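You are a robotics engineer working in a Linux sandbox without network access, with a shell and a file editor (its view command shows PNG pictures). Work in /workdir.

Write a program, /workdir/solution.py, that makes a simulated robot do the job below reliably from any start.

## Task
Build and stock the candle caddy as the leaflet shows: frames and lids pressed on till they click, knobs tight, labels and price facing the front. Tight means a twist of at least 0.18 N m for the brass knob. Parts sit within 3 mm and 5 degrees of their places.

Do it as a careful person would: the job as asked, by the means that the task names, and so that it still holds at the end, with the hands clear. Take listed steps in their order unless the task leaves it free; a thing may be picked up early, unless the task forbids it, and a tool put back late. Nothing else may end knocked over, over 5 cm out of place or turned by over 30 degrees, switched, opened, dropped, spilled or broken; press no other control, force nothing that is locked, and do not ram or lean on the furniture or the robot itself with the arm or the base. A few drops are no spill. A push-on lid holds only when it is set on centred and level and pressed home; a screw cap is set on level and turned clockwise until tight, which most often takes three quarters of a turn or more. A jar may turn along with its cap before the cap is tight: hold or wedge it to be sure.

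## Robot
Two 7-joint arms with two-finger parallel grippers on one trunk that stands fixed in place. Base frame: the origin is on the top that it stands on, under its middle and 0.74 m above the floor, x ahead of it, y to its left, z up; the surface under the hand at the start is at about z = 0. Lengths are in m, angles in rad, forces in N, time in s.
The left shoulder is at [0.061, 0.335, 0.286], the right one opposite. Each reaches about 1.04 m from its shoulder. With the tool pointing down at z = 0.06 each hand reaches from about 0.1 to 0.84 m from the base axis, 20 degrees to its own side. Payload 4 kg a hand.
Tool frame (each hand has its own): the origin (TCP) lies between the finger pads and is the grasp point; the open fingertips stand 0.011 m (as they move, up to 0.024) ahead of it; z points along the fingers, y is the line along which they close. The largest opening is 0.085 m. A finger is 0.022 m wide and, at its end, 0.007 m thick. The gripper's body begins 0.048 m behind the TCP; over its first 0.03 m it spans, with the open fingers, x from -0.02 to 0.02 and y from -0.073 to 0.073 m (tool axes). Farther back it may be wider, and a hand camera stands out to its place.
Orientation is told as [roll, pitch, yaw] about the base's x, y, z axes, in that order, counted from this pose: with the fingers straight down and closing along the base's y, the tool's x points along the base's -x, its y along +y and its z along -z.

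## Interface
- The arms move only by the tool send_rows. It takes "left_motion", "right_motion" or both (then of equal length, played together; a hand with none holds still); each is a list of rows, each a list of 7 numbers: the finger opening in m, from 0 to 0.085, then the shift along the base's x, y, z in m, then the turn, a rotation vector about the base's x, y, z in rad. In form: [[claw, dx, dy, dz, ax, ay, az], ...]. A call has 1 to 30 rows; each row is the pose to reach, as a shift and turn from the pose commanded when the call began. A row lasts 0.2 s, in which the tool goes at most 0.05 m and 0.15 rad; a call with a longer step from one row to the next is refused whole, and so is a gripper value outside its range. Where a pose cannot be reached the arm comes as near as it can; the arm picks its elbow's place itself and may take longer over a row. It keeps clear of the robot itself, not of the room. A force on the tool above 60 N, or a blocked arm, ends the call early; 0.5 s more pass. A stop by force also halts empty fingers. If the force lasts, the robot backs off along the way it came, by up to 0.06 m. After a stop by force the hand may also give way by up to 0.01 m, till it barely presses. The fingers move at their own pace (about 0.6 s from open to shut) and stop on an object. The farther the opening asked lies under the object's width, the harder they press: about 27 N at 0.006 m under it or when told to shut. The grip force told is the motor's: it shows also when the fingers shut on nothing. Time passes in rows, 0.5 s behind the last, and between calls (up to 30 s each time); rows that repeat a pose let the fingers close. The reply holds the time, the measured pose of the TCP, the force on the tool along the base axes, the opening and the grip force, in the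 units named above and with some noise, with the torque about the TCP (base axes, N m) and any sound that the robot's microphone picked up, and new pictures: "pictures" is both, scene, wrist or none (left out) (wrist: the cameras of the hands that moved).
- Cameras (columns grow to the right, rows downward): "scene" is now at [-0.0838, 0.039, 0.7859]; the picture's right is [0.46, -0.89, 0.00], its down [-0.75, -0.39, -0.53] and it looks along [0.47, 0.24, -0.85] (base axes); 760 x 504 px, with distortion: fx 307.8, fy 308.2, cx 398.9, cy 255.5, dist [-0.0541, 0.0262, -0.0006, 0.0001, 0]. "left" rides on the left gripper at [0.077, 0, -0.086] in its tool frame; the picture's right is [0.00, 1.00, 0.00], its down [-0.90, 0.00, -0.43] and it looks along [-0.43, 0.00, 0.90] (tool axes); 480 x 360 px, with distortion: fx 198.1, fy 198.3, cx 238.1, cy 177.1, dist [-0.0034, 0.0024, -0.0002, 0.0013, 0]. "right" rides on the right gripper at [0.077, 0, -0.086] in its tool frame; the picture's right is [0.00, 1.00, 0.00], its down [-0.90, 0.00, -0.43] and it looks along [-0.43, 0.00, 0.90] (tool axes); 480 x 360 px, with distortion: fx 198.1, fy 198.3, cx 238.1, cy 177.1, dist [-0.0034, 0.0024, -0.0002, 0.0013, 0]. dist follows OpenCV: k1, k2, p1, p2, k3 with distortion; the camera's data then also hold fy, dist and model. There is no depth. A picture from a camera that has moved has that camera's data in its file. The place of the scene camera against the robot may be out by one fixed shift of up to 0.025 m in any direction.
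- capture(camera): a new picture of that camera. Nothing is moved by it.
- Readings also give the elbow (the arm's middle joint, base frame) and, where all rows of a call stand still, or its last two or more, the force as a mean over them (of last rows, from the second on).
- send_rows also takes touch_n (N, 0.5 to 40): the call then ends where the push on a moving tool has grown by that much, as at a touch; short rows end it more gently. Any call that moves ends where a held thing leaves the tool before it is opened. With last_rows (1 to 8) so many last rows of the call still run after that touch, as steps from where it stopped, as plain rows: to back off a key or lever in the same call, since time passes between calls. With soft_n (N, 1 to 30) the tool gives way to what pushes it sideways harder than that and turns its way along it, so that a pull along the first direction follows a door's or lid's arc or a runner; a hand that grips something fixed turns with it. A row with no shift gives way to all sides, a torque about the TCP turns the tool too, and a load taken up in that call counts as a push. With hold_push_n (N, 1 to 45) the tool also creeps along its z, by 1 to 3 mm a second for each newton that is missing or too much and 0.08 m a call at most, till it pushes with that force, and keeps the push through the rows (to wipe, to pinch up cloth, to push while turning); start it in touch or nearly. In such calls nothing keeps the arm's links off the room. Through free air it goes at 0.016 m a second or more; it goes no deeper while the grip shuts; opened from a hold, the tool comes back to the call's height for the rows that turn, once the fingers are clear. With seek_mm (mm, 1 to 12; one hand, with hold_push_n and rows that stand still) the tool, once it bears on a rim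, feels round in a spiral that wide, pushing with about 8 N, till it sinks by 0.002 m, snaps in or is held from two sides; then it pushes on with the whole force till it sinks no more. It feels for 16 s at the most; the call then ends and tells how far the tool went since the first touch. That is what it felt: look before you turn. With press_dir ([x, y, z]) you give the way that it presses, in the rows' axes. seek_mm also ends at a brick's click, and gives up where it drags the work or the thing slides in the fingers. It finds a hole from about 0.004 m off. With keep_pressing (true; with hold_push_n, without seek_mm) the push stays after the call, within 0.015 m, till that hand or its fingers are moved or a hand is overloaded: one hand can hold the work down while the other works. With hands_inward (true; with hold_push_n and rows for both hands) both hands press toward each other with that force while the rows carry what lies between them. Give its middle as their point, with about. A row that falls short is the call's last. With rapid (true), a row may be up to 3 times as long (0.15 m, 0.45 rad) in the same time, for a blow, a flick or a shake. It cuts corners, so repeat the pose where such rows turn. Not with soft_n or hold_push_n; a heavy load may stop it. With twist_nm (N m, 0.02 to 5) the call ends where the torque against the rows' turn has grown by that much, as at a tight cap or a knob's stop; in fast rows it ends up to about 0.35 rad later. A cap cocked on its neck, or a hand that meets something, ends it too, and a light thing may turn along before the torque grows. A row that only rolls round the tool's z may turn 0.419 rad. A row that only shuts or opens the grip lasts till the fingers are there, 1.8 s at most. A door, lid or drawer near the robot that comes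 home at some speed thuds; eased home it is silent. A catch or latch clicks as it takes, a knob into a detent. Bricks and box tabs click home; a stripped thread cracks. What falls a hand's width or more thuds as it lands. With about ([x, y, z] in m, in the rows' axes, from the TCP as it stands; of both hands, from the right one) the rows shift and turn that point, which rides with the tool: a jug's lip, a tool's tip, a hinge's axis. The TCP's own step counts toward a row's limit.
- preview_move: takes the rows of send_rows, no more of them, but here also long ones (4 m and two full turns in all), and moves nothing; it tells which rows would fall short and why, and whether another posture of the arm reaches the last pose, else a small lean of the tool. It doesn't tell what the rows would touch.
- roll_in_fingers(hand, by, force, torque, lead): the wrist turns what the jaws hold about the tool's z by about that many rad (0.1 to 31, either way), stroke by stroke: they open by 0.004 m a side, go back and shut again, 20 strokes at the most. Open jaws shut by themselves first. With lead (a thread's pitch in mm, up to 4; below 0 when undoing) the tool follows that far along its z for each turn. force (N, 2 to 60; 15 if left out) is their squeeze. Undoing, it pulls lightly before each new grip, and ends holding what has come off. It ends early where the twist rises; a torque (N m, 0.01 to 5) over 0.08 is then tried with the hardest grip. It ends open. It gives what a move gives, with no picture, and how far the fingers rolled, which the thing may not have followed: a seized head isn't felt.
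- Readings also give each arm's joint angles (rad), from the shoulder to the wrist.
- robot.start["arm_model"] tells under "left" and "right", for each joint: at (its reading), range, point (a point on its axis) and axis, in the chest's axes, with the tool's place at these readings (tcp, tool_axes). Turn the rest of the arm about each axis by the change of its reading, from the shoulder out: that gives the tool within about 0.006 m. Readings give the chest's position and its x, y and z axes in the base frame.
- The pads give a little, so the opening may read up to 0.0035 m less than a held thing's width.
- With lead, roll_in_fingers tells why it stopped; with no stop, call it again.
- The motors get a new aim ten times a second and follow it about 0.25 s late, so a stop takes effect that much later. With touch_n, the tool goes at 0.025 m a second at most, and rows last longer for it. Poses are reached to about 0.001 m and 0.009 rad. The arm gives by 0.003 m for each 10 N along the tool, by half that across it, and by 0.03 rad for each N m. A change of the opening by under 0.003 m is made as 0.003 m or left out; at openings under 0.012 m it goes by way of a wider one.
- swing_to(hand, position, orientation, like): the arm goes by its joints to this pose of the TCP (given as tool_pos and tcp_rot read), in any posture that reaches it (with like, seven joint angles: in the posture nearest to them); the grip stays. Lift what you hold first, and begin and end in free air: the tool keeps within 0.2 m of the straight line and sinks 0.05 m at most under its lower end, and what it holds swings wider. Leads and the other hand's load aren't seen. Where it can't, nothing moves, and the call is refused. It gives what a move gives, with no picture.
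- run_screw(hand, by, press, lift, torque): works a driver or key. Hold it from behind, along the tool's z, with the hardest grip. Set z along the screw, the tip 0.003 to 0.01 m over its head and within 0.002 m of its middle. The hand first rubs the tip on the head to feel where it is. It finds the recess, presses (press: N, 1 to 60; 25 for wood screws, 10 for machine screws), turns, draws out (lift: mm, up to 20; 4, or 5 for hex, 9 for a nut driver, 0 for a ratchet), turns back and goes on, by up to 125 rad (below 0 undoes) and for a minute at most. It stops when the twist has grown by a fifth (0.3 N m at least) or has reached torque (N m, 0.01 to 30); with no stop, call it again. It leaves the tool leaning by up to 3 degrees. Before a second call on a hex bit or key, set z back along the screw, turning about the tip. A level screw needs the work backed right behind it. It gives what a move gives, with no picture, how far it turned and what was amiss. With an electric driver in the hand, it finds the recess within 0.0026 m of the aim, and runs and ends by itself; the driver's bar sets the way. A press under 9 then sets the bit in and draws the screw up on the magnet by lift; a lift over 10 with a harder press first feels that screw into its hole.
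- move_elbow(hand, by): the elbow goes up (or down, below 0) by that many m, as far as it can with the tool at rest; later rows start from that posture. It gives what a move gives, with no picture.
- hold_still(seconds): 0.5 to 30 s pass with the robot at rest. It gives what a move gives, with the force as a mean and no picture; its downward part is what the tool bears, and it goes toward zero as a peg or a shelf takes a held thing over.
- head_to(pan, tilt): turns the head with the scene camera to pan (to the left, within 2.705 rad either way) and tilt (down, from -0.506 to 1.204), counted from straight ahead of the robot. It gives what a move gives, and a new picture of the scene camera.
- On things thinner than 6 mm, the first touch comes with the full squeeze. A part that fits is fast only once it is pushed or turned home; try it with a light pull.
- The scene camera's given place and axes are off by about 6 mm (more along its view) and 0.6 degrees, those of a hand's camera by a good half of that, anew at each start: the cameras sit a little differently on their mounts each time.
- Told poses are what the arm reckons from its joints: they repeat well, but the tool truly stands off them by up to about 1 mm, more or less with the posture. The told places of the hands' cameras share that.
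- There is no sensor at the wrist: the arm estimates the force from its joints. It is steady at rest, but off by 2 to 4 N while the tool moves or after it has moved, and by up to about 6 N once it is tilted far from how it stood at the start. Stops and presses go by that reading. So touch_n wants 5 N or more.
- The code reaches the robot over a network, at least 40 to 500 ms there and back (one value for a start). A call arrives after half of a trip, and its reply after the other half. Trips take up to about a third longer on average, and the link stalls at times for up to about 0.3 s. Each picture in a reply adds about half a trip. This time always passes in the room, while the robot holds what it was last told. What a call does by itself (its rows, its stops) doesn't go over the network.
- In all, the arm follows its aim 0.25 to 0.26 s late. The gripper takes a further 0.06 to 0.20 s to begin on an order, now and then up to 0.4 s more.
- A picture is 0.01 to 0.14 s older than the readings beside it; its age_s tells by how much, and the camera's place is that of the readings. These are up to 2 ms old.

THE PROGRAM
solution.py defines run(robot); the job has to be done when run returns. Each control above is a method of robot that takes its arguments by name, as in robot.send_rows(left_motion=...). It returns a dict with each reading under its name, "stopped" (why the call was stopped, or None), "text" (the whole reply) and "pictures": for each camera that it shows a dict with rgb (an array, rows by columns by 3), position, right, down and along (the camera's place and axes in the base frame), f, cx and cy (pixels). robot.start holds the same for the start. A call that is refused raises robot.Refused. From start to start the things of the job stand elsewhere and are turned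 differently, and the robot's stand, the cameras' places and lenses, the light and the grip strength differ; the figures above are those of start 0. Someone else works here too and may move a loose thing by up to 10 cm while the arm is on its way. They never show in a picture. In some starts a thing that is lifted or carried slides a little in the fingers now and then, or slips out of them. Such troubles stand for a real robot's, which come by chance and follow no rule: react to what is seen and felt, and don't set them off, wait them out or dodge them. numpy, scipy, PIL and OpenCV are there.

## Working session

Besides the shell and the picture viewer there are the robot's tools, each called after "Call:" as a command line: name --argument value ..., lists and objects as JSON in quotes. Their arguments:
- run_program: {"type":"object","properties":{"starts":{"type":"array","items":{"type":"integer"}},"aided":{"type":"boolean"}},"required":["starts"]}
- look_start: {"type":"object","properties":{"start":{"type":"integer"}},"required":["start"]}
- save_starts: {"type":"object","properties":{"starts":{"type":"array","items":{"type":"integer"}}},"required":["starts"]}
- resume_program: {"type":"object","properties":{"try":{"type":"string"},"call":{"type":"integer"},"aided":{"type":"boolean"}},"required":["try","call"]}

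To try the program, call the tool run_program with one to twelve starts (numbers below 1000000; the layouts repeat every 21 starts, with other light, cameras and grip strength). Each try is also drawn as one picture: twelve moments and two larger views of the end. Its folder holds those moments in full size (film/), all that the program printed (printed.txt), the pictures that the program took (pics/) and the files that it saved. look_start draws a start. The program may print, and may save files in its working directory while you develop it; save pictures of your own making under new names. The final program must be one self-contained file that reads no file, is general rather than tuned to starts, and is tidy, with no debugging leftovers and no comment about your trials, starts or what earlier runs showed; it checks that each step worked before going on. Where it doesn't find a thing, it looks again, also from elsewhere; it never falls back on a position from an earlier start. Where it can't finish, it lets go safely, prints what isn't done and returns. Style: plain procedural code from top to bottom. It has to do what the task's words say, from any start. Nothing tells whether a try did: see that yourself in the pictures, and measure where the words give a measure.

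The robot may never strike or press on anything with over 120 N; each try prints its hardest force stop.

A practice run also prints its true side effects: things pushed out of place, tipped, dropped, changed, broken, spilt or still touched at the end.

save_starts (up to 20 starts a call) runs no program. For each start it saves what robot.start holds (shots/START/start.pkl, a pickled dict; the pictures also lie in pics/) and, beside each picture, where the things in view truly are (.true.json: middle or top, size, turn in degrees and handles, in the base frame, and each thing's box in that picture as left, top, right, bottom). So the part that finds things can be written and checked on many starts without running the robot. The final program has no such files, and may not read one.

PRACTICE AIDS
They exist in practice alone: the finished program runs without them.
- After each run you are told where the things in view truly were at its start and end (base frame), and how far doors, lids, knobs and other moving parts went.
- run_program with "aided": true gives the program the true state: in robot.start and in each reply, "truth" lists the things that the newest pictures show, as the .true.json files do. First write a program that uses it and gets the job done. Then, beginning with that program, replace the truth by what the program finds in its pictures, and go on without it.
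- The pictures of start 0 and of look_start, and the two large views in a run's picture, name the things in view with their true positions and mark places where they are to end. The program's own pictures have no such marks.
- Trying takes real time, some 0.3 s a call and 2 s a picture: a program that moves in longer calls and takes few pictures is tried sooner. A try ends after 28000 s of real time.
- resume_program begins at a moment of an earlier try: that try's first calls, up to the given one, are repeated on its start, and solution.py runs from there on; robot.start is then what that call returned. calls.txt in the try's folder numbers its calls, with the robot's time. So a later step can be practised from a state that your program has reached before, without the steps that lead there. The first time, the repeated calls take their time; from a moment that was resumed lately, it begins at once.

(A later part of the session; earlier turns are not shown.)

Call:
run_program --starts '[47,48,57,42,45,46,40,43,44,51,52,56]' --aided true

```text
start 47: the program ran to its end; ended at 1431 s after 723 calls; force stops 0; side effects: none; picture: runs/035_start47/film.png
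truly, at the start (base frame, m): caddy base middle [0.389, 0.217, 0.018], turned 100.0 degrees; upper tier middle [0.543, 0.264, 0.014], turned 89.0 degrees; wooden handle bar middle [0.212, 0.377, 0.008], turned 81.0 degrees; small brown candle middle [0.446, 0.468, 0.031], turned 122.0 degrees; small green candle middle [0.424, 0.551, 0.031], turned 35.0 degrees; small brown candle middle [0.458, 0.66, 0.031], turned 179.0 degrees; small green candle middle [0.323, 0.476, 0.031], turned 147.0 degrees; small brown candle middle [0.303, 0.567, 0.031], turned -72.0 degrees; chalk price sign middle [0.563, 0.663, 0.023], turned 64.0 degrees; end frame middle [0.25, -0.143, 0.131], turned 78.0 degrees; brass knob middle [0.574, 0.48, 0.012], turned 71.0 degrees; end frame middle [0.268, -0.055, 0.131], turned 78.0 degrees; brass knob middle [0.58, 0.563, 0.012], turned 98.0 degrees; small candle lid middle [0.532, 0.029, 0.009], turned 85.0 degrees; small candle lid middle [0.572, -0.061, 0.009], turned -93.0 degrees; small candle lid middle [0.445, -0.191, 0.009], turned 85.0 degrees
truly, at the end (base frame, m): caddy base middle [0.391, 0.219, 0.018], turned 98.0 degrees; upper tier middle [0.385, 0.21, 0.143], turned 98.0 degrees; wooden handle bar middle [0.386, 0.198, 0.256], turned 97.0 degrees; small brown candle middle [0.396, 0.132, 0.043], turned 98.0 degrees; small green candle middle [0.392, 0.159, 0.164], turned 90.0 degrees; small brown candle middle [0.378, 0.259, 0.163], turned 95.0 degrees; small green candle middle [0.384, 0.218, 0.043], turned 99.0 degrees; small brown candle middle [0.372, 0.301, 0.043], turned 95.0 degrees; chalk price sign middle [0.563, 0.663, 0.023], turned 64.0 degrees; end frame middle [0.364, 0.354, 0.137], turned 98.0 degrees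; brass knob middle [0.405, 0.054, 0.263], turned 59.0 degrees; end frame middle [0.404, 0.065, 0.138], turned 98.0 degrees; brass knob middle [0.58, 0.563, 0.012], turned 98.0 degrees; small candle lid middle [0.384, 0.218, 0.077], turned 94.0 degrees; small candle lid middle [0.392, 0.159, 0.197], turned -94.0 degrees; small candle lid middle [0.377, 0.259, 0.197], turned 136.0 degrees
Trying again: the fingers have missed the lid
Trying again: the lid is not where it was
Trying again: the stud is not where it was
Trying again: the stud is not where it was
Trying again: the stud is not where it was
Trying again: the stud is not where it was
Trying again: the stud is not where it was
Trying again: the stud is not where it was
Trying again: the stud is not where it was
Trying again: the stud is not where it was
Trying again: the stud is not where it was
Trying again: the stud is not where it was
Trying again: the stud is not where it was
Trying again: the stud is not where it was
Stopped: the stud is not where it was. Not done: right knob, price sign.

start 48: the program ran to its end; ended at 340 s after 177 calls; force stops 0; side effects: none; picture: runs/035_start48/film.png
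truly, at the start (base frame, m): caddy base middle [0.252, 0.19, 0.018], turned 92.0 degrees; upper tier middle [0.41, 0.184, 0.014], turned 84.0 degrees; wooden handle bar middle [0.147, 0.177, 0.008], turned -88.0 degrees; small brown candle middle [0.281, 0.428, 0.031], turned 132.0 degrees; small green candle middle [0.198, 0.389, 0.031], turned -104.0 degrees; small brown candle middle [0.271, 0.645, 0.031], turned 124.0 degrees; small green candle middle [0.204, 0.461, 0.031], turned 78.0 degrees; chalk price sign middle [0.357, 0.632, 0.023], turned 68.0 degrees; end frame middle [0.119, -0.178, 0.131], turned 97.0 degrees; brass knob middle [0.416, 0.433, 0.012], turned 79.0 degrees; end frame middle [0.108, -0.088, 0.131], turned 97.0 degrees; brass knob middle [0.296, 0.536, 0.012], turned 81.0 degrees; small candle lid middle [0.393, -0.048, 0.009], turned 86.0 degrees; small candle lid middle [0.379, -0.121, 0.009], turned 97.0 degrees; small candle lid middle [0.419, -0.204, 0.009], turned -46.0 degrees; small candle lid middle [0.246, -0.081, 0.009], turned 64.0 degrees
truly, at the end (base frame, m): caddy base middle [0.252, 0.19, 0.018], turned 92.0 degrees; upper tier middle [0.41, 0.184, 0.014], turned 84.0 degrees; wooden handle bar middle [0.147, 0.177, 0.008], turned -88.0 degrees; small brown candle middle [0.281, 0.428, 0.031], turned 132.0 degrees; small green candle middle [0.245, 0.189, 0.043], turned 53.0 degrees; small brown candle middle [0.248, 0.104, 0.043], turned 92.0 degrees; small green candle middle [0.204, 0.461, 0.031], turned 78.0 degrees; small brown candle middle [0.094, 0.511, 0.031], turned 111.0 degrees; chalk price sign middle [0.357, 0.632, 0.023], turned 68.0 degrees; end frame middle [0.119, -0.178, 0.131], turned 97.0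 degrees; brass knob middle [0.416, 0.433, 0.012], turned 79.0 degrees; end frame middle [0.108, -0.088, 0.131], turned 97.0 degrees; brass knob middle [0.296, 0.536, 0.012], turned 81.0 degrees; small candle lid middle [0.393, -0.048, 0.009], turned 86.0 degrees; small candle lid middle [0.379, -0.121, 0.009], turned 97.0 degrees; small candle lid middle [0.419, -0.204, 0.009], turned -46.0 degrees
Trying again: the right hand fell short
Trying again: the right hand has no clear way
Trying again: the right hand has no clear way
Trying again: the right hand has no clear way
Trying again: the right hand has no clear way
Trying again: the right hand has no clear way
Trying again: the right hand has no clear way
Trying again: the right hand has no clear way
Trying again: the right hand has no clear way
Trying again: the right hand has no clear way
Trying again: the right hand has no clear way
Trying again: the right hand has no clear way
Stopped: the right hand has no clear way. Not done: middle lower candle, right lower candle, left lower lid, middle lower lid, right lower lid, left frame, right frame, upper tier, left upper candle, right upper candle, left upper lid, right upper lid, handle bar, left knob, right knob, price sign.
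While letting go: the right hand has no clear way

start 57: the program ran to its end; ended at 1248 s after 585 calls; force stops 0; side effects: none; picture: runs/035_start57/film.png
truly, at the start (base frame, m): caddy base middle [0.393, 0.266, 0.018], turned 95.0 degrees; upper tier middle [0.559, 0.29, 0.014], turned 95.0 degrees; wooden handle bar middle [0.229, 0.248, 0.008], turned 90.0 degrees; small brown candle middle [0.429, 0.477, 0.031], turned 128.0 degrees; small green candle middle [0.437, 0.58, 0.031], turned 58.0 degrees; small brown candle middle [0.45, 0.661, 0.031], turned -164.0 degrees; small green candle middle [0.201, 0.483, 0.031], turned 90.0 degrees; small brown candle middle [0.281, 0.627, 0.031], turned 166.0 degrees; chalk price sign middle [0.558, 0.618, 0.023], turned 66.0 degrees; end frame middle [0.292, -0.143, 0.131], turned 100.0 degrees; brass knob middle [0.496, 0.509, 0.012], turned 102.0 degrees; end frame middle [0.277, -0.054, 0.131], turned 100.0 degrees; brass knob middle [0.582, 0.514, 0.012], turned -14.0 degrees; small candle lid middle [0.572, 0.019, 0.009], turned 87.0 degrees; small candle lid middle [0.542, -0.053, 0.009], turned 72.0 degrees; small candle lid middle [0.463, -0.216, 0.009], turned 61.0 degrees
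truly, at the end (base frame, m): caddy base middle [0.393, 0.266, 0.018], turned 95.0 degrees; upper tier middle [0.387, 0.265, 0.142], turned 96.0 degrees; wooden handle bar middle [0.387, 0.264, 0.242], turned 95.0 degrees; small brown candle middle [0.395, 0.18, 0.043], turned 96.0 degrees; small green candle middle [0.385, 0.265, 0.043], turned 96.0 degrees; small brown candle middle [0.383, 0.315, 0.162], turned 96.0 degrees; small green candle middle [0.391, 0.215, 0.162], turned 96.0 degrees; small brown candle middle [0.377, 0.35, 0.043], turned 96.0 degrees; chalk price sign middle [0.443, 0.271, 0.025], turned 95.0 degrees; end frame middle [0.372, 0.41, 0.137], turned 95.0 degrees; brass knob middle [0.4, 0.121, 0.262], turned 25.0 degrees; end frame middle [0.4, 0.121, 0.137], turned 96.0 degrees; brass knob middle [0.372, 0.41, 0.262], turned -27.0 degrees; small candle lid middle [0.385, 0.265, 0.077], turned 114.0 degrees; small candle lid middle [0.391, 0.215, 0.196], turned 101.0 degrees; small candle lid middle [0.383, 0.315, 0.196], turned 111.0 degrees
The caddy is built and stocked.

start 42: the program ran to its end; ended at 1516 s after 649 calls; force stops 0; side effects: none; picture: runs/035_start42/film.png
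truly, at the start (base frame, m): caddy base middle [0.374, 0.226, 0.018], turned 86.0 degrees; upper tier middle [0.513, 0.259, 0.014], turned 91.0 degrees; wooden handle bar middle [0.18, 0.222, 0.008], turned -94.0 degrees; small brown candle middle [0.438, 0.478, 0.031], turned 98.0 degrees; small green candle middle [0.421, 0.565, 0.031], turned 43.0 degrees; small brown candle middle [0.344, 0.687, 0.031], turned 103.0 degrees; small green candle middle [0.281, 0.519, 0.031], turned 104.0 degrees; small brown candle middle [0.243, 0.618, 0.031], turned 174.0 degrees; chalk price sign middle [0.553, 0.686, 0.023], turned 111.0 degrees; end frame middle [0.278, -0.141, 0.131], turned 82.0 degrees; brass knob middle [0.571, 0.471, 0.012], turned 115.0 degrees; end frame middle [0.29, -0.052, 0.131], turned 82.0 degrees; brass knob middle [0.544, 0.552, 0.012], turned 101.0 degrees; small candle lid middle [0.564, 0.027, 0.009], turned 107.0 degrees; small candle lid middle [0.528, -0.05, 0.009], turned 111.0 degrees; small candle lid middle [0.563, -0.187, 0.009], turned 86.0 degrees
truly, at the end (base frame, m): caddy base middle [0.374, 0.225, 0.018], turned 86.0 degrees; upper tier middle [0.368, 0.225, 0.142], turned 86.0 degrees; wooden handle bar middle [0.368, 0.227, 0.242], turned -94.0 degrees; small brown candle middle [0.361, 0.141, 0.043], turned 85.0 degrees; small green candle middle [0.364, 0.174, 0.162], turned 85.0 degrees; small brown candle middle [0.371, 0.274, 0.162], turned 86.0 degrees; small green candle middle [0.367, 0.226, 0.043], turned 85.0 degrees; small brown candle middle [0.374, 0.31, 0.043], turned 86.0 degrees; chalk price sign middle [0.425, 0.222, 0.025], turned 86.0 degrees; end frame middle [0.378, 0.371, 0.137], turned 86.0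 degrees; brass knob middle [0.357, 0.081, 0.262], turned 179.0 degrees; end frame middle [0.357, 0.081, 0.137], turned 86.0 degrees; brass knob middle [0.378, 0.371, 0.262], turned -146.0 degrees; small candle lid middle [0.367, 0.226, 0.077], turned 102.0 degrees; small candle lid middle [0.374, 0.31, 0.077], turned 130.0 degrees; small candle lid middle [0.371, 0.274, 0.196], turned 125.0 degrees
Trying again: the green candle is not where it was
Trying again: the green candle is not where it was
Trying again: the green candle is not where it was
Trying again: the green candle is not where it was
The caddy is built and stocked.

start 45: the program ran to its end; ended at 1410 s after 585 calls; force stops 0; side effects: none; picture: runs/035_start45/film.png
truly, at the start (base frame, m): caddy base middle [0.39, 0.274, 0.018], turned 90.0 degrees; upper tier middle [0.568, 0.233, 0.014], turned 93.0 degrees; wooden handle bar middle [0.266, 0.256, 0.008], turned -101.0 degrees; small brown candle middle [0.432, 0.488, 0.031], turned -16.0 degrees; small green candle middle [0.418, 0.569, 0.031], turned 30.0 degrees; small brown candle middle [0.368, 0.7, 0.031], turned 99.0 degrees; small green candle middle [0.305, 0.525, 0.031], turned 80.0 degrees; small brown candle middle [0.329, 0.617, 0.031], turned 148.0 degrees; chalk price sign middle [0.459, 0.672, 0.023], turned 126.0 degrees; end frame middle [0.257, -0.073, 0.131], turned 124.0 degrees; brass knob middle [0.567, 0.521, 0.012], turned 87.0 degrees; end frame middle [0.206, 0.001, 0.131], turned 124.0 degrees; brass knob middle [0.543, 0.463, 0.012], turned 86.0 degrees; small candle lid middle [0.528, 0.015, 0.009], turned 76.0 degrees; small candle lid middle [0.551, -0.068, 0.009], turned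 93.0 degrees; small candle lid middle [0.525, -0.167, 0.009], turned -58.0 degrees
truly, at the end (base frame, m): caddy base middle [0.39, 0.273, 0.018], turned 90.0 degrees; upper tier middle [0.383, 0.272, 0.142], turned 90.0 degrees; wooden handle bar middle [0.383, 0.274, 0.242], turned -90.0 degrees; small brown candle middle [0.383, 0.189, 0.043], turned 90.0 degrees; small green candle middle [0.382, 0.221, 0.162], turned 90.0 degrees; small brown candle middle [0.382, 0.324, 0.162], turned 90.0 degrees; small green candle middle [0.383, 0.274, 0.043], turned 90.0 degrees; small brown candle middle [0.384, 0.359, 0.043], turned 90.0 degrees; chalk price sign middle [0.44, 0.274, 0.025], turned 89.0 degrees; end frame middle [0.383, 0.418, 0.137], turned -90.0 degrees; brass knob middle [0.383, 0.418, 0.262], turned 178.0 degrees; end frame middle [0.383, 0.128, 0.137], turned 90.0 degrees; brass knob middle [0.383, 0.128, 0.262], turned 25.0 degrees; small candle lid middle [0.383, 0.274, 0.077], turned 98.0 degrees; small candle lid middle [0.384, 0.359, 0.077], turned 136.0 degrees; small candle lid middle [0.382, 0.324, 0.196], turned -14.0 degrees
Trying again: stopped in row 6 (right hand): the arm was blocked (upper arm on something outside); the commanded pose is now the measured one
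Trying again: stopped in row 3 (right hand): the arm was blocked (upper arm on something outside); the commanded pose is now the measured one
Trying again: stopped in row 3 (right hand): the arm was blocked (upper arm on something outside); the commanded pose is now the measured one
The caddy is built and stocked.

start 46: the program ran to its end; ended at 1645 s after 842 calls; force stops 0; side effects: none; picture: runs/035_start46/film.png
truly, at the start (base frame, m): caddy base middle [0.357, 0.212, 0.018], turned 113.0 degrees; upper tier middle [0.525, 0.303, 0.014], turned 92.0 degrees; wooden handle bar middle [0.199, 0.242, 0.008], turned 86.0 degrees; small brown candle middle [0.404, 0.475, 0.031], turned 31.0 degrees; small green candle middle [0.379, 0.578, 0.031], turned -70.0 degrees; small brown candle middle [0.385, 0.681, 0.031], turned 93.0 degrees; small green candle middle [0.227, 0.533, 0.031], turned 74.0 degrees; small brown candle middle [0.262, 0.636, 0.031], turned 150.0 degrees; chalk price sign middle [0.478, 0.681, 0.023], turned 74.0 degrees; end frame middle [0.241, -0.113, 0.131], turned 87.0 degrees; brass knob middle [0.531, 0.51, 0.012], turned 87.0 degrees; end frame middle [0.246, -0.023, 0.131], turned 87.0 degrees; brass knob middle [0.48, 0.522, 0.012], turned 82.0 degrees; small candle lid middle [0.526, 0.064, 0.009], turned 91.0 degrees; small candle lid middle [0.48, -0.008, 0.009], turned 105.0 degrees; small candle lid middle [0.481, -0.197, 0.009], turned 104.0 degrees
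truly, at the end (base frame, m): caddy base middle [0.357, 0.212, 0.018], turned 112.0 degrees; upper tier middle [0.351, 0.209, 0.142], turned 112.0 degrees; wooden handle bar middle [0.349, 0.209, 0.242], turned 112.0 degrees; small brown candle middle [0.382, 0.132, 0.043], turned 112.0 degrees; small green candle middle [0.351, 0.21, 0.043], turned 112.0 degrees; small brown candle middle [0.331, 0.256, 0.162], turned 111.0 degrees; small green candle middle [0.37, 0.162, 0.162], turned 112.0 degrees; small brown candle middle [0.317, 0.288, 0.043], turned 112.0 degrees; chalk price sign middle [0.404, 0.231, 0.025], turned 113.0 degrees; end frame middle [0.295, 0.343, 0.137], turned 112.0 degrees; brass knob middle [0.295, 0.343, 0.262], turned -155.0 degrees; end frame middle [0.405, 0.075, 0.137], turned 112.0 degrees; brass knob middle [0.405, 0.075, 0.262], turned 88.0 degrees; small candle lid middle [0.351, 0.21, 0.077], turned 92.0 degrees; small candle lid middle [0.317, 0.288, 0.077], turned 126.0 degrees; small candle lid middle [0.331, 0.256, 0.196], turned 147.0 degrees
Trying again: the brown candle is not where it was
solution.py:1802: UserWarning: Gimbal lock detected. Setting third angle to zero since it is not possible to uniquely determine all angles.
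  inner=_G[name]; _G[name]=lambda *a,**k: f(inner,*a,**k)
Trying again: the brown candle is nowhere to be seen
Trying again: the brown candle is not where it was
The caddy is built and stocked.

start 40: the program ran to its end; ended at 1287 s after 581 calls; force stops 0; side effects: none; picture: runs/035_start40/film.png
truly, at the start (base frame, m): caddy base middle [0.299, 0.249, 0.018], turned 93.0 degrees; upper tier middle [0.436, 0.251, 0.014], turned 83.0 degrees; wooden handle bar middle [0.169, 0.209, 0.008], turned 96.0 degrees; small brown candle middle [0.307, 0.479, 0.031], turned 136.0 degrees; small green candle middle [0.329, 0.578, 0.031], turned 49.0 degrees; small brown candle middle [0.331, 0.671, 0.031], turned 105.0 degrees; small green candle middle [0.23, 0.478, 0.031], turned 78.0 degrees; small brown candle middle [0.239, 0.608, 0.031], turned 141.0 degrees; chalk price sign middle [0.461, 0.625, 0.023], turned 93.0 degrees; end frame middle [0.162, -0.121, 0.131], turned 92.0 degrees; brass knob middle [0.485, 0.477, 0.012], turned -40.0 degrees; end frame middle [0.16, -0.031, 0.131], turned 92.0 degrees; brass knob middle [0.472, 0.537, 0.012], turned 56.0 degrees; small candle lid middle [0.439, 0.041, 0.009], turned -2.0 degrees; small candle lid middle [0.44, -0.063, 0.009], turned -145.0 degrees; small candle lid middle [0.341, -0.206, 0.009], turned 88.0 degrees
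truly, at the end (base frame, m): caddy base middle [0.299, 0.249, 0.018], turned 93.0 degrees; upper tier middle [0.293, 0.249, 0.142], turned 93.0 degrees; wooden handle bar middle [0.292, 0.249, 0.242], turned 92.0 degrees; small brown candle middle [0.297, 0.163, 0.043], turned 93.0 degrees; small green candle middle [0.295, 0.199, 0.162], turned 93.0 degrees; small brown candle middle [0.29, 0.299, 0.162], turned 93.0 degrees; small green candle middle [0.293, 0.248, 0.043], turned 93.0 degrees; small brown candle middle [0.29, 0.334, 0.043], turned 94.0 degrees; chalk price sign middle [0.35, 0.252, 0.025], turned 93.0 degrees; end frame middle [0.285, 0.394, 0.137], turned -87.0 degrees; brass knob middle [0.299, 0.104, 0.262], turned 56.0 degrees; end frame middle [0.299, 0.104, 0.137], turned 92.0 degrees; brass knob middle [0.285, 0.394, 0.262], turned 174.0 degrees; small candle lid middle [0.293, 0.248, 0.077], turned 29.0 degrees; small candle lid middle [0.295, 0.199, 0.196], turned -128.0 degrees; small candle lid middle [0.29, 0.299, 0.196], turned 136.0 degrees
Trying again: the brown candle is not where it was
The caddy is built and stocked.

start 43: the program ran to its end; ended at 1427 s after 878 calls; force stops 0; side effects: none; picture: runs/035_start43/film.png
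truly, at the start (base frame, m): caddy base middle [0.306, 0.222, 0.018], turned -107.0 degrees; upper tier middle [0.479, 0.245, 0.014], turned 79.0 degrees; wooden handle bar middle [0.12, 0.095, 0.008], turned -101.0 degrees; small brown candle middle [0.388, 0.476, 0.031], turned 98.0 degrees; small green candle middle [0.392, 0.562, 0.031], turned 48.0 degrees; small brown candle middle [0.293, 0.683, 0.031], turned 28.0 degrees; small green candle middle [0.219, 0.52, 0.031], turned 104.0 degrees; small brown candle middle [0.287, 0.604, 0.031], turned 55.0 degrees; chalk price sign middle [0.496, 0.702, 0.023], turned 67.0 degrees; end frame middle [0.268, -0.124, 0.131], turned 78.0 degrees; brass knob middle [0.466, 0.438, 0.012], turned 106.0 degrees; end frame middle [0.286, -0.036, 0.131], turned 78.0 degrees; brass knob middle [0.542, 0.539, 0.012], turned 88.0 degrees; small candle lid middle [0.508, 0.001, 0.009], turned 86.0 degrees; small candle lid middle [0.523, -0.076, 0.009], turned -48.0 degrees; small candle lid middle [0.484, -0.155, 0.009], turned 96.0 degrees
truly, at the end (base frame, m): caddy base middle [0.306, 0.222, 0.018], turned -107.0 degrees; upper tier middle [0.479, 0.245, 0.014], turned 79.0 degrees; wooden handle bar middle [0.12, 0.095, 0.008], turned -101.0 degrees; small brown candle middle [0.337, 0.301, 0.043], turned -108.0 degrees; small green candle middle [0.314, 0.22, 0.043], turned -107.0 degrees; small green candle middle [0.219, 0.52, 0.031], turned 104.0 degrees; small brown candle middle [0.29, 0.138, 0.043], turned -107.0 degrees; chalk price sign middle [0.496, 0.702, 0.023], turned 67.0 degrees; end frame middle [0.268, -0.124, 0.131], turned 78.0 degrees; brass knob middle [0.466, 0.438, 0.012], turned 106.0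 degrees; end frame middle [0.286, -0.036, 0.131], turned 78.0 degrees; brass knob middle [0.542, 0.539, 0.012], turned 88.0 degrees; small candle lid middle [0.314, 0.22, 0.077], turned 89.0 degrees; small candle lid middle [0.523, -0.076, 0.009], turned -48.0 degrees; small candle lid middle [0.484, -0.155, 0.009], turned 96.0 degrees; small candle lid middle [0.337, 0.301, 0.077], turned 129.0 degrees
Trying again: the frame has slipped out
solution.py:1802: UserWarning: Gimbal lock detected. Setting third angle to zero since it is not possible to uniquely determine all angles.
  inner=_G[name]; _G[name]=lambda *a,**k: f(inner,*a,**k)
Trying again: the frame is nowhere to be seen
Trying again: the frame is nowhere to be seen
Trying again: the frame is nowhere to be seen
Trying again: the frame is nowhere to be seen
Trying again: the frame is nowhere to be seen
Trying again: the frame is nowhere to be seen
Trying again: the frame is nowhere to be seen
Trying again: the frame is nowhere to be seen
Trying again: the frame is nowhere to be seen
Trying again: the frame is nowhere to be seen
Trying again: the frame is nowhere to be seen
Stopped: the frame is nowhere to be seen. Not done: left frame, right frame, upper tier, left upper candle, right upper candle, left upper lid, right upper lid, handle bar, left knob, right knob, price sign.

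start 44: the program ran to its end; ended at 1367 s after 611 calls; force stops 0; side effects: none; picture: runs/035_start44/film.png
truly, at the start (base frame, m): caddy base middle [0.37, 0.21, 0.018], turned 89.0 degrees; upper tier middle [0.569, 0.286, 0.014], turned 85.0 degrees; wooden handle bar middle [0.232, 0.249, 0.008], turned 100.0 degrees; small brown candle middle [0.453, 0.446, 0.031], turned 102.0 degrees; small green candle middle [0.441, 0.56, 0.031], turned 41.0 degrees; small brown candle middle [0.431, 0.647, 0.031], turned -88.0 degrees; small green candle middle [0.35, 0.534, 0.031], turned 163.0 degrees; small brown candle middle [0.348, 0.608, 0.031], turned 89.0 degrees; chalk price sign middle [0.543, 0.654, 0.023], turned 130.0 degrees; end frame middle [0.234, -0.144, 0.131], turned 98.0 degrees; brass knob middle [0.578, 0.512, 0.012], turned 88.0 degrees; end frame middle [0.221, -0.055, 0.131], turned 98.0 degrees; brass knob middle [0.588, 0.567, 0.012], turned 116.0 degrees; small candle lid middle [0.535, 0.045, 0.009], turned 59.0 degrees; small candle lid middle [0.562, -0.068, 0.009], turned 74.0 degrees; small candle lid middle [0.467, -0.22, 0.009], turned 57.0 degrees
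truly, at the end (base frame, m): caddy base middle [0.37, 0.21, 0.018], turned 89.0 degrees; upper tier middle [0.363, 0.211, 0.142], turned 89.0 degrees; wooden handle bar middle [0.362, 0.21, 0.242], turned 89.0 degrees; small brown candle middle [0.361, 0.126, 0.043], turned 90.0 degrees; small green candle middle [0.362, 0.209, 0.043], turned 89.0 degrees; small brown candle middle [0.365, 0.296, 0.043], turned 89.0 degrees; small green candle middle [0.361, 0.161, 0.162], turned 88.0 degrees; small brown candle middle [0.362, 0.262, 0.162], turned 89.0 degrees; chalk price sign middle [0.421, 0.21, 0.025], turned 90.0 degrees; end frame middle [0.365, 0.355, 0.137], turned 89.0 degrees; brass knob middle [0.361, 0.065, 0.262], turned 45.0 degrees; end frame middle [0.361, 0.065, 0.137], turned 89.0 degrees; brass knob middle [0.365, 0.355, 0.262], turned -128.0 degrees; small candle lid middle [0.362, 0.209, 0.077], turned 57.0 degrees; small candle lid middle [0.361, 0.161, 0.196], turned 96.0 degrees; small candle lid middle [0.362, 0.262, 0.196], turned 101.0 degrees
Trying again: the lid is not where it was
The caddy is built and stocked.

start 51: the program ran to its end; ended at 1465 s after 641 calls; force stops 0; side effects: none; picture: runs/035_start51/film.png
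truly, at the start (base frame, m): caddy base middle [0.356, 0.222, 0.018], turned -100.0 degrees; upper tier middle [0.51, 0.236, 0.014], turned 90.0 degrees; wooden handle bar middle [0.171, 0.199, 0.008], turned 86.0 degrees; small brown candle middle [0.375, 0.44, 0.031], turned 125.0 degrees; small green candle middle [0.392, 0.529, 0.031], turned 52.0 degrees; small brown candle middle [0.405, 0.649, 0.031], turned 67.0 degrees; small green candle middle [0.253, 0.444, 0.031], turned 77.0 degrees; small brown candle middle [0.244, 0.541, 0.031], turned 115.0 degrees; chalk price sign middle [0.501, 0.583, 0.023], turned 120.0 degrees; end frame middle [0.246, -0.194, 0.131], turned 114.0 degrees; brass knob middle [0.535, 0.429, 0.012], turned 96.0 degrees; end frame middle [0.209, -0.111, 0.131], turned 114.0 degrees; brass knob middle [0.486, 0.439, 0.012], turned 67.0 degrees; small candle lid middle [0.51, -0.007, 0.009], turned 98.0 degrees; small candle lid middle [0.525, -0.11, 0.009], turned 102.0 degrees; small candle lid middle [0.427, -0.224, 0.009], turned 83.0 degrees
truly, at the end (base frame, m): caddy base middle [0.356, 0.222, 0.018], turned -100.0 degrees; upper tier middle [0.363, 0.219, 0.142], turned 80.0 degrees; wooden handle bar middle [0.363, 0.219, 0.242], turned 80.0 degrees; small brown candle middle [0.378, 0.304, 0.043], turned -101.0 degrees; small green candle middle [0.364, 0.22, 0.043], turned -100.0 degrees; small brown candle middle [0.354, 0.17, 0.162], turned -100.0 degrees; small green candle middle [0.373, 0.268, 0.162], turned -99.0 degrees; small brown candle middle [0.349, 0.136, 0.043], turned -100.0 degrees; chalk price sign middle [0.306, 0.231, 0.025], turned -100.0 degrees; end frame middle [0.337, 0.078, 0.137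], turned 79.0 degrees; brass knob middle [0.337, 0.078, 0.262], turned 44.0 degrees; end frame middle [0.388, 0.363, 0.137], turned -100.0 degrees; brass knob middle [0.388, 0.363, 0.262], turned 40.0 degrees; small candle lid middle [0.364, 0.22, 0.077], turned 111.0 degrees; small candle lid middle [0.373, 0.268, 0.196], turned 136.0 degrees; small candle lid middle [0.354, 0.17, 0.196], turned 94.0 degrees
The caddy is built and stocked.

start 52: the program ran to its end; ended at 1532 s after 665 calls; force stops 0; side effects: none; picture: runs/035_start52/film.png
truly, at the start (base frame, m): caddy base middle [0.297, 0.232, 0.018], turned 80.0 degrees; upper tier middle [0.449, 0.277, 0.014], turned 92.0 degrees; wooden handle bar middle [0.161, 0.358, 0.008], turned -88.0 degrees; small brown candle middle [0.342, 0.488, 0.031], turned 136.0 degrees; small green candle middle [0.315, 0.57, 0.031], turned 59.0 degrees; small brown candle middle [0.356, 0.686, 0.031], turned 116.0 degrees; small green candle middle [0.262, 0.451, 0.031], turned 62.0 degrees; small brown candle middle [0.232, 0.581, 0.031], turned 143.0 degrees; chalk price sign middle [0.477, 0.678, 0.023], turned 59.0 degrees; end frame middle [0.248, -0.095, 0.131], turned 119.0 degrees; brass knob middle [0.463, 0.481, 0.012], turned -115.0 degrees; end frame middle [0.204, -0.016, 0.131], turned 119.0 degrees; brass knob middle [0.493, 0.576, 0.012], turned 119.0 degrees; small candle lid middle [0.457, 0.056, 0.009], turned 77.0 degrees; small candle lid middle [0.427, -0.045, 0.009], turned 98.0 degrees; small candle lid middle [0.445, -0.192, 0.009], turned 86.0 degrees
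truly, at the end (base frame, m): caddy base middle [0.297, 0.232, 0.018], turned 80.0 degrees; upper tier middle [0.291, 0.235, 0.142], turned 81.0 degrees; wooden handle bar middle [0.29, 0.233, 0.242], turned -100.0 degrees; small brown candle middle [0.278, 0.15, 0.043], turned 81.0 degrees; small green candle middle [0.282, 0.185, 0.162], turned 80.0 degrees; small brown candle middle [0.299, 0.285, 0.162], turned 80.0 degrees; small green candle middle [0.29, 0.233, 0.043], turned 81.0 degrees; small brown candle middle [0.305, 0.319, 0.043], turned 81.0 degrees; chalk price sign middle [0.348, 0.225, 0.025], turned 80.0 degrees; end frame middle [0.315, 0.376, 0.137], turned -100.0 degrees; brass knob middle [0.266, 0.091, 0.262], turned -44.0 degrees; end frame middle [0.266, 0.091, 0.137], turned 81.0 degrees; brass knob middle [0.315, 0.377, 0.262], turned 25.0 degrees; small candle lid middle [0.29, 0.233, 0.077], turned 90.0 degrees; small candle lid middle [0.305, 0.319, 0.077], turned 157.0 degrees; small candle lid middle [0.299, 0.285, 0.196], turned 124.0 degrees
Trying again: the knob has slipped out
solution.py:1802: UserWarning: Gimbal lock detected. Setting third angle to zero since it is not possible to uniquely determine all angles.
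  inner=_G[name]; _G[name]=lambda *a,**k: f(inner,*a,**k)
Trying again: the knob has slipped out
The caddy is built and stocked.

start 56: the program ran to its end; ended at 1535 s after 609 calls; force stops 0; side effects: none; picture: runs/035_start56/film.png
truly, at the start (base frame, m): caddy base middle [0.322, 0.238, 0.018], turned 92.0 degrees; upper tier middle [0.494, 0.296, 0.014], turned 82.0 degrees; wooden handle bar middle [0.203, 0.291, 0.008], turned 99.0 degrees; small brown candle middle [0.396, 0.493, 0.031], turned 101.0 degrees; small green candle middle [0.386, 0.578, 0.031], turned 44.0 degrees; small brown candle middle [0.394, 0.7, 0.031], turned 121.0 degrees; small green candle middle [0.255, 0.516, 0.031], turned -36.0 degrees; chalk price sign middle [0.545, 0.684, 0.023], turned 90.0 degrees; end frame middle [0.176, -0.079, 0.131], turned 113.0 degrees; brass knob middle [0.498, 0.5, 0.012], turned 123.0 degrees; end frame middle [0.141, 0.004, 0.131], turned 113.0 degrees; brass knob middle [0.524, 0.562, 0.012], turned 91.0 degrees; small candle lid middle [0.519, 0.085, 0.009], turned 59.0 degrees; small candle lid middle [0.519, -0.044, 0.009], turned 91.0 degrees; small candle lid middle [0.501, -0.124, 0.009], turned 125.0 degrees; small candle lid middle [0.318, -0.077, 0.009], turned 12.0 degrees
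truly, at the end (base frame, m): caddy base middle [0.321, 0.238, 0.018], turned 92.0 degrees; upper tier middle [0.314, 0.238, 0.142], turned 92.0 degrees; wooden handle bar middle [0.313, 0.238, 0.242], turned 92.0 degrees; small brown candle middle [0.317, 0.152, 0.043], turned 91.0 degrees; small green candle middle [0.314, 0.187, 0.162], turned 91.0 degrees; small brown candle middle [0.312, 0.288, 0.162], turned 91.0 degrees; small green candle middle [0.314, 0.236, 0.043], turned 94.0 degrees; small brown candle middle [0.311, 0.322, 0.043], turned 91.0 degrees; chalk price sign middle [0.369, 0.238, 0.025], turned 92.0 degrees; end frame middle [0.309, 0.383, 0.137], turned -89.0 degrees; brass knob middle [0.318, 0.093, 0.262], turned 107.0 degrees; end frame middle [0.318, 0.093, 0.137], turned 92.0 degrees; brass knob middle [0.309, 0.383, 0.262], turned -151.0 degrees; small candle lid middle [0.314, 0.236, 0.077], turned 62.0 degrees; small candle lid middle [0.314, 0.187, 0.196], turned 111.0 degrees; small candle lid middle [0.312, 0.288, 0.196], turned 143.0 degrees
Trying again: the sign does not sit right
Trying again: the fingers have missed the sign
Trying again: the fingers have missed the sign
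Trying again: the fingers have missed the sign
Trying again: the fingers have missed the sign
Trying again: the fingers have missed the sign
Trying again: the sign cannot be taken as it stands
Trying again: no hand can bring the sign to its place
Trying again: no hand can bring the sign to its place
Trying again: no hand can bring the sign to its place
Trying again: no hand can bring the sign to its place
Trying again: no hand can bring the sign to its place
Stopped: no hand can bring the sign to its place. Not done: price sign.
```

```bash
cd /workdir; grep -n "== install\|MISHAP" runs/035_start47/log.txt | cut -c1-170 | tail -22; cat dev/c.sh dev/lg.sh dev/m.sh
```

```text
349:== install frame call 271 t439 real 503 cpu 34
372:== install frame call 289 t471 real 540 cpu 34
397:== install tier call 309 t502 real 578 cpu 35
424:== install green candle call 331 t539 real 621 cpu 35
452:== install brown candle call 351 t569 real 659 cpu 37
490:== install lid call 378 t610 real 711 cpu 40
526:== install lid call 406 t651 real 755 cpu 41
563:== install bar call 435 t693 real 798 cpu 42
599:== install knob call 464 t744 real 852 cpu 45
696:== install knob call 548 t1096 real 1299 cpu 47
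703:!!! MISHAP ('the stud is not where it was',) call 558 look_ahead < bring < install < act < persist < run
712:!!! MISHAP ('the stud is not where it was',) call 570 look_ahead < bring < install < act < persist < run
725:!!! MISHAP ('the stud is not where it was',) call 587 look_ahead < bring < install < act < persist < run
735:!!! MISHAP ('the stud is not where it was',) call 600 look_ahead < bring < install < act < persist < run
747:!!! MISHAP ('the stud is not where it was',) call 616 look_ahead < bring < install < act < persist < run
757:!!! MISHAP ('the stud is not where it was',) call 629 look_ahead < bring < install < act < persist < run
766:!!! MISHAP ('the stud is not where it was',) call 641 look_ahead < bring < install < act < persist < run
779:!!! MISHAP ('the stud is not where it was',) call 658 look_ahead < bring < install < act < persist < run
792:!!! MISHAP ('the stud is not where it was',) call 675 look_ahead < bring < install < act < persist < run
805:!!! MISHAP ('the stud is not where it was',) call 692 look_ahead < bring < install < act < persist < run
815:!!! MISHAP ('the stud is not where it was',) call 705 look_ahead < bring < install < act < persist < run
827:!!! MISHAP ('the stud is not where it was',) call 721 look_ahead < bring < install < act < persist < run
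#!/bin/bash
sed -E "s/\[ +/[/g; s/ +\]/]/g; s/([0-9])\.([] ])/\1\2/g; s/  +/ /g; s/sw-?[0-9]+ q7 [-0-9.]+//; s/the force on the tool changed.*w//; s/\{'touch_n': 6\}/T/; s/ tilt 0//; s/; the comm.*//; s/< act < persist.*//; s/ t[0-9]+ / /" | cut -c1-${W:-150}
#!/bin/bash
# lg.sh run start [from to]
f=/workdir/runs/$(printf %03d $((10#$1)))_start$2/log.txt
if [ -n "$3" ]; then awk -v a=$3 -v b=$4 '/^  #/{n=substr($1,2)+0} n>=a&&n<=b' $f; else cat $f; fi | sed -E 's/\[ +/[/g; s/ +\]/]/g; s/([0-9])\.([] ])/\1\2/g; s/  +/ /g' | cut -c1-${W:-190}
#!/bin/bash
# m.sh run start before after [pattern]: context of the mishaps
f=/workdir/runs/$(printf %03d $((10#$1)))_start$2/log.txt
grep -v "plan \|OOR\|as the arm can: row 1'\|fingers rolled" $f | grep -B$3 -A$4 "MISHAP.*$5" | /workdir/dev/c.sh | sed -E "s/ J-?[0-9.]+,-?[0-9.]+//; s/ < .*//"
```

View /workdir/runs/035_start47/film.png

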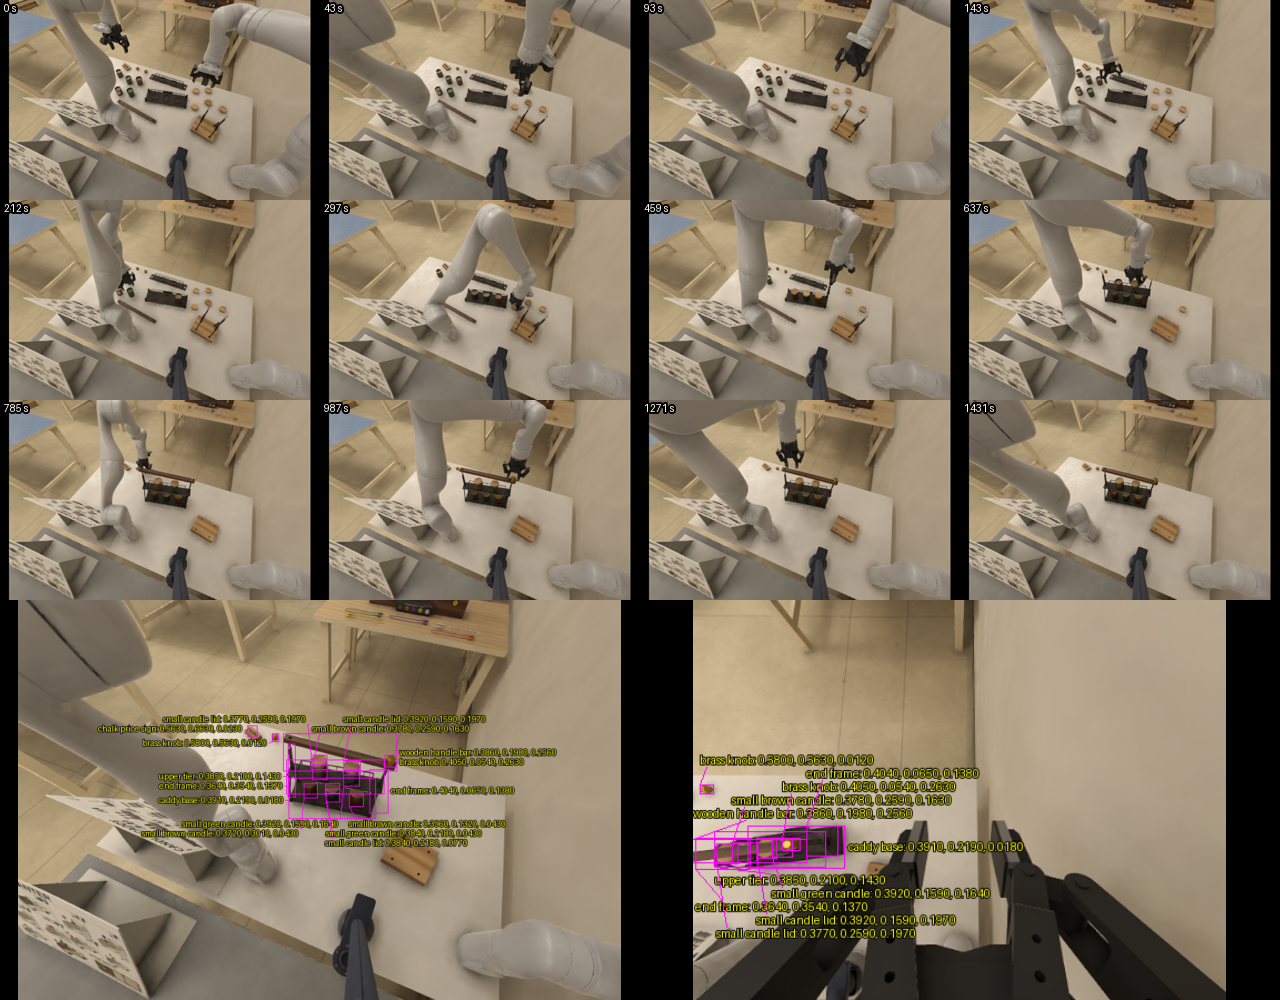

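```bash
cd /workdir && dev/lg.sh 35 47 455 560 | grep -v "OOR\|fingers rolled" | W=175 dev/c.sh
```

```text
 #455 r 7 p[228.5 252.2 320.5] F[-1 -0 2] gap22.0  J1.3,-0.0
 #456 r 6 p[402.6 109.3 320.8] F[-1 2 -0] gap22.0  J0.9,-0.1
 fit@458 bar HELD q0.85 n61 x5 moved [-1.4 -0.3 5.5] [2 -40 -5] at [383.1 214.7 289.4] ERR -0.9 -1.3 8.4 yaw 0.3 tilt 3
 #459 r 3 T p[402.8 109.3 293.4] F[0 2 1] gap22.0  J0.8,-0.1
 #460 r 15 T p[402.9 108.8 263.5] F[0 -1 0] gap22.0  J0.8,-0.1 STOP 
 - let_go
 #461 r 1 p[402.6 109.6 263.5] F[-0 0 0] gap38.0  J0.8,-0.1
 #462 r 5 p[402.6 109.3 343.1] F[-1 0 2] gap38.0  J0.8,-0.1
 - inspect
 fit@464 bar q0.85 n68 x15 moved [0.7 0.4 1.3] [0 -17 3] at [382.7 216.7 235.8] ERR -2.3 0.7 2.8 yaw 0.3 tilt 5
 plan knob [0.576 0.48] left e0.89 head 22 lean 0.0 0.2s
 plan knob [0.584 0.564] left e0.89 head 22 lean 0.0 0.4s
== install knob call 464 real 852 cpu 45
 - look_ahead
 plan knob [0.576 0.48] left e0.89 head 22 lean 0.0 0.4s
 #465 r 4 p[337.3 24.8 380] F[0 -1 0] gap38.0  J0.8,-0.1
 #466 r swing_to p[419.7 -330.1 660.5] F[-0 1 -1] gap38.0  J0.0,0.0
 #467 l swing_to p[387.8 67 379.7] F[-0 0 2] gap38.5  J0.7,-0.0
 #468 l 3 p[401.5 55.5 330.8] F[0 1 2] gap38.5  J0.7,-0.0
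 #471 l 21 p[416.8 65.6 330.1] F[-1 1 1] gap38.5  J0.3,-0.5
 #472 l 15 p[427.2 72.8 330.7] F[0 0 -0] gap38.5  J0.1,-0.9
 #475 l 17 p[401.1 90.2 329.9] F[-0 1 1] gap38.5  J0.3,-0.4
 stud@477 q0.86 n38 moved [-0.2 -0.3 -0] ERR 0.6 -0.0 -0.0 yaw 1.0
 plan knob [0.576 0.48] left e0.13 head -0 lean 0.0 0.1s
 - fetch
 plan knob [0.576 0.48] left e0.13 head -0 lean 0.0 0.1s
 #478 l 7 p[537.6 267.7 329.5] F[0 -2 2] gap41.5  J-0.0,-0.2
 #479 l 7 p[575.6 481 293.1] F[1 1 0] gap41.5  J-0.3,-0.0
 #480 l 5 p[576.8 479 96.2] F[0 0 1] gap41.5  J-0.3,-0.0
 fit@482 knob q0.98 n44 x1 moved [-3.3 0.8 -0] [0 0 -0] at [580.7 564.8 -0] ERR 0.7 1.8 -0.0 yaw 0.0
 fit@482 knob q0.88 n42 x17 moved [-1.6 0.5 -0] [-0 0 0] at [574.4 480.5 -0] ERR 0.4 0.5 -0.0 yaw 0.0
 plan knob [0.574 0.481] left e0.11 head -0 lean 0.0 0.1s
 #483 l 5 T p[573.9 480.5 26.9] F[0 0 3] gap41.5  J-0.3,-0.0
 #484 l 1 p[574 480.6 27.8] F[0 1 3] gap25.3  J-0.3,-0.0
 fit@486 knob q0.91 n30 x5 moved [0.6 0.1 0] [-0 0 -0] at [574.1 481.1 0] ERR 0.1 1.1 0.0 yaw 0.0
 #487 l 4 p[573.4 480.5 97.9] F[0 1 1] gap25.3  J-0.3,-0.0
 - set_down
 #488 l 7 p[575.4 441.5 318.5] F[0 2 1] gap25.3  J-0.2,-0.0
 #489 l 7 p[512.7 198.2 319.3] F[-1 2 -1] gap25.3  J0.2,-0.1
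 #490 l 5 p[407.6 72.4 319.3] F[-0 1 0] gap25.3  J0.5,-0.2
 fit@492 knob HELD q0.89 n25 x5 moved [0.8 -0.3 -0.7] [8 21 -0] at [408.8 73.1 291.9] ERR 0.8 1.1 0.9 yaw 0.0
 #493 l 3 T p[407.4 72.4 293.2] F[-0 1 3] gap25.3  J0.5,-0.2
 #494 l 1 p[408.6 73.1 293.7] F[-1 -0 2] gap25.3  J0.5,-0.2
 #495 l 1 p[407.5 72.6 294.5] F[-0 -0 1] gap25.3  J0.5,-0.2
 #496 l 14 T p[408 72.6 284.1] F[1 2 1] gap25.3  J0.5,-0.2 STOP 
 #497 l roll_in_fingers {'by': 3, 'force': 20, 'lead': np.float64(1.0), 'torque': 0.25} p[408.1 72.3 283.4] F[1 0 2] gap38.0  J0.1,-0.9
 #498 l 1 p[408.1 72.3 283.4] F[1 -0 2] gap42.0  J0.1,-0.9
 - let_go
 #499 l 1 p[408.1 72.3 283.4] F[1 -0 2] gap42.0  J0.1,-0.9
 #500 l 4 p[408 71.9 353.5] F[0 -0 -1] gap42.0  J0.1,-0.9
 - screw_on
 #501 l 21 p[407.8 71.3 353.7] F[-0 1 -1] gap42.0  J0.4,-0.4
 #502 l 9 p[408.2 72.5 353.6] F[1 -0 -0] gap42.0  J0.5,-0.2
 #503 l 5 T p[408.4 71.9 282.7] F[-1 0 2] gap42.0  J0.5,-0.2
 #504 l roll_in_fingers {'by': 16, 'force': 20, 'lead': np.float64(1.0), 'torque': 0.25} p[407.9 72 280.7] F[-0 2 -1] gap38.7  J0.0,-0.9
 #505 l 1 p[407.9 72 280.7] F[-0 2 -1] gap42.0  J0.0,-0.9
 #506 l 4 p[407.6 72.3 350.6] F[-1 1 1] gap42.0  J0.0,-1.0
 #507 l 21 p[408 72.6 353.2] F[-0 1 0] gap42.0  J0.3,-0.4
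 #508 l 9 p[407.8 72.4 353.2] F[1 2 -0] gap42.0  J0.5,-0.2
 #509 l 5 T p[407.9 72.8 279.7] F[-0 0 2] gap42.0  J0.5,-0.2
 #510 l roll_in_fingers {'by': 16, 'force': 20, 'lead': np.float64(1.0), 'torque': 0.25} p[406.9 71.1 278.5] F[-0 -2 1] gap25.5  J0.0,-0.9 STOP it has come off its thread 
 #511 l 1 p[406.9 71.9 279.5] F[-1 0 1] gap41.3  J0.0,-0.9
 #512 l 4 p[406.4 72 349.4] F[0 1 -2] gap41.3  J0.0,-0.9
 #513 l 21 p[407.4 72.3 353.6] F[-1 -1 -1] gap41.3  J0.4,-0.4
 #514 l 7 p[408.1 73 354.5] F[1 1 -0] gap41.3  J0.5,-0.3
 #515 l 5 T p[408.4 72.9 278.7] F[3 0 2] gap41.3  J0.5,-0.3
 #516 l roll_in_fingers {'by': 16, 'force': 20, 'lead': np.float64(1.0), 'torque': 0.25} p[408.9 70.5 279] F[2 1 2] gap25.5  J0.5,-0.1 STOP it has come off its thread and 
 #517 l 1 p[408.9 70.5 279] F[2 1 2] gap41.5  J0.5,-0.1
 #518 l 4 p[408.5 70.7 349.5] F[1 1 -2] gap41.5  J0.5,-0.1
 #519 l 6 p[408.3 72.2 353.4] F[-3 0 0] gap41.5  J0.5,-0.2
 #520 l 5 T p[408.1 72.4 278.9] F[0 -0 3] gap41.5  J0.5,-0.2
 #521 l roll_in_fingers {'by': 16, 'force': 20, 'lead': np.float64(1.0), 'torque': 0.25} p[408.7 68.6 279.2] F[1 1 2] gap38.7  J0.5,-0.3 STOP the twist at the wrist rose t
 #522 l 1 p[408.7 68.6 279.2] F[1 1 2] gap42.0  J0.5,-0.3
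 #523 l 4 p[408.7 68.1 349.8] F[0 1 -1] gap42.0  J0.5,-0.3
 #524 l 4 p[407.9 71.4 353.8] F[2 0 1] gap42.0  J0.5,-0.2
 #525 l 5 T p[408.1 71.5 278.9] F[0 0 2] gap42.0  J0.5,-0.2
 #526 l roll_in_fingers {'by': 2, 'force': 20, 'lead': np.float64(1.0), 'torque': 0.32} p[407.8 60.8 279.8] F[2 -3 -0] gap25.3  J0.2,-0.6 STOP it has come off its thread a
 #527 l 1 p[408.2 60.8 279.6] F[1 1 -0] gap42.0  J0.2,-0.6 HEARD snap
 #528 l 4 p[407.6 62.5 349.7] F[0 -2 -2] gap42.0  J0.2,-0.6
 #529 l 18 p[407.7 72 352.7] F[1 -0 0] gap42.0  J0.5,-0.2
 #530 l 5 T p[407.6 72 277.4] F[0 0 2] gap42.0  J0.5,-0.2
 #531 l roll_in_fingers {'by': 16, 'force': 20, 'lead': np.float64(1.0), 'torque': 0.25} p[409.7 61.8 279.3] F[2 -2 -1] gap25.3  J0.3,-0.4 STOP it has come off its thread 
 #532 l 1 p[409 62.6 279.1] F[-1 -1 1] gap42.0  J0.3,-0.4
 #533 l 4 p[408.4 62.3 349.3] F[1 1 -0] gap42.0  J0.3,-0.5
 #534 l 12 p[406.7 72.9 353.8] F[2 -1 1] gap42.0  J0.5,-0.2
 #535 l 5 T p[409 71.3 291.8] F[2 -1 0] gap42.0  J0.5,-0.2 STOP 
 #536 l roll_in_fingers {'by': 16, 'force': 20, 'lead': np.float64(1.0), 'torque': 0.25} p[410.8 70.2 299.5] F[-1 0 1] gap0.0  J0.5,-0.2 STOP the grip shut on nothing
 #537 l 1 p[410.6 69.6 298.9] F[-0 2 0] gap41.5  J0.5,-0.2
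 #538 l 4 p[410.2 70 369.4] F[1 1 -1] gap41.5  J0.5,-0.2
 #539 l 2 p[408.2 72.4 353] F[0 -1 3] gap41.5  J0.5,-0.2
 #540 l 5 T p[408 72.7 277.6] F[1 0 2] gap41.5  J0.5,-0.2
 #541 l roll_in_fingers {'by': 16, 'force': 20, 'lead': np.float64(1.0), 'torque': 0.25} p[405.1 57.1 278.5] F[1 0 0] gap39.3  J0.1,-0.8 STOP the twist at the wrist rose t
 #542 l 1 p[405.2 57.1 278.5] F[1 0 0] gap42.0  J0.1,-0.8
 #543 l 4 p[405.6 57.2 348.9] F[-0 0 -2] gap42.0  J0.2,-0.8
 #544 l 20 p[408.2 72.2 353.8] F[-2 0 1] gap42.0  J0.4,-0.3
 #545 l 5 T p[408.1 73.2 297.3] F[-1 1 2] gap42.5  J0.4,-0.3 STOP 
 #546 l roll_in_fingers {'by': 2, 'force': 20, 'lead': np.float64(1.0), 'torque': 0.32} p[408.5 71.7 298.3] F[-1 1 -0] gap0.0  J0.4,-0.3 STOP the jaws are shut, and hold 
 #547 l 1 p[408.7 71.2 298.4] F[0 0 1] gap42.0  J0.4,-0.3
 #548 l 4 p[408.6 71.5 368.3] F[0 2 -1] gap42.0  J0.4,-0.3
== install knob call 548 real 1299 cpu 47
 - look_ahead
 plan knob [0.581 0.565] left e0.02 head 90 lean 0.0 0.1s
 #549 l 10 p[339.9 352 330] F[-1 3 1] gap42.0  J-0.1,-0.0
 #552 l 17 p[371.2 345 329.8] F[-3 1 1] gap42.0  J-0.1,-0.1
 #555 l 21 p[363.2 366.6 329.6] F[-0 -1 1] gap42.0  J-0.1,-0.0
 #556 l 12 p[357.4 377.1 329.8] F[2 -2 -2] gap42.0  J-0.2,0.0
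!!! MISHAP ('the stud is not where it was',) call 558 look_ahead < bring < install 
 - search
 #559 l 8 p[389.8 150 309.1] F[0 -1 1] gap42.0  J0.3,-0.3
 fit@561 base q0.92 n58 x17 moved [2.1 -2.2 0] [0 0 -37] at [385 218.5 -0] ERR 0.9 0.5 -0.0 yaw 0.0
 - look_ahead
 plan knob [0.581 0.565] left e0.29 head 45 lean 0.0 0.1s
```

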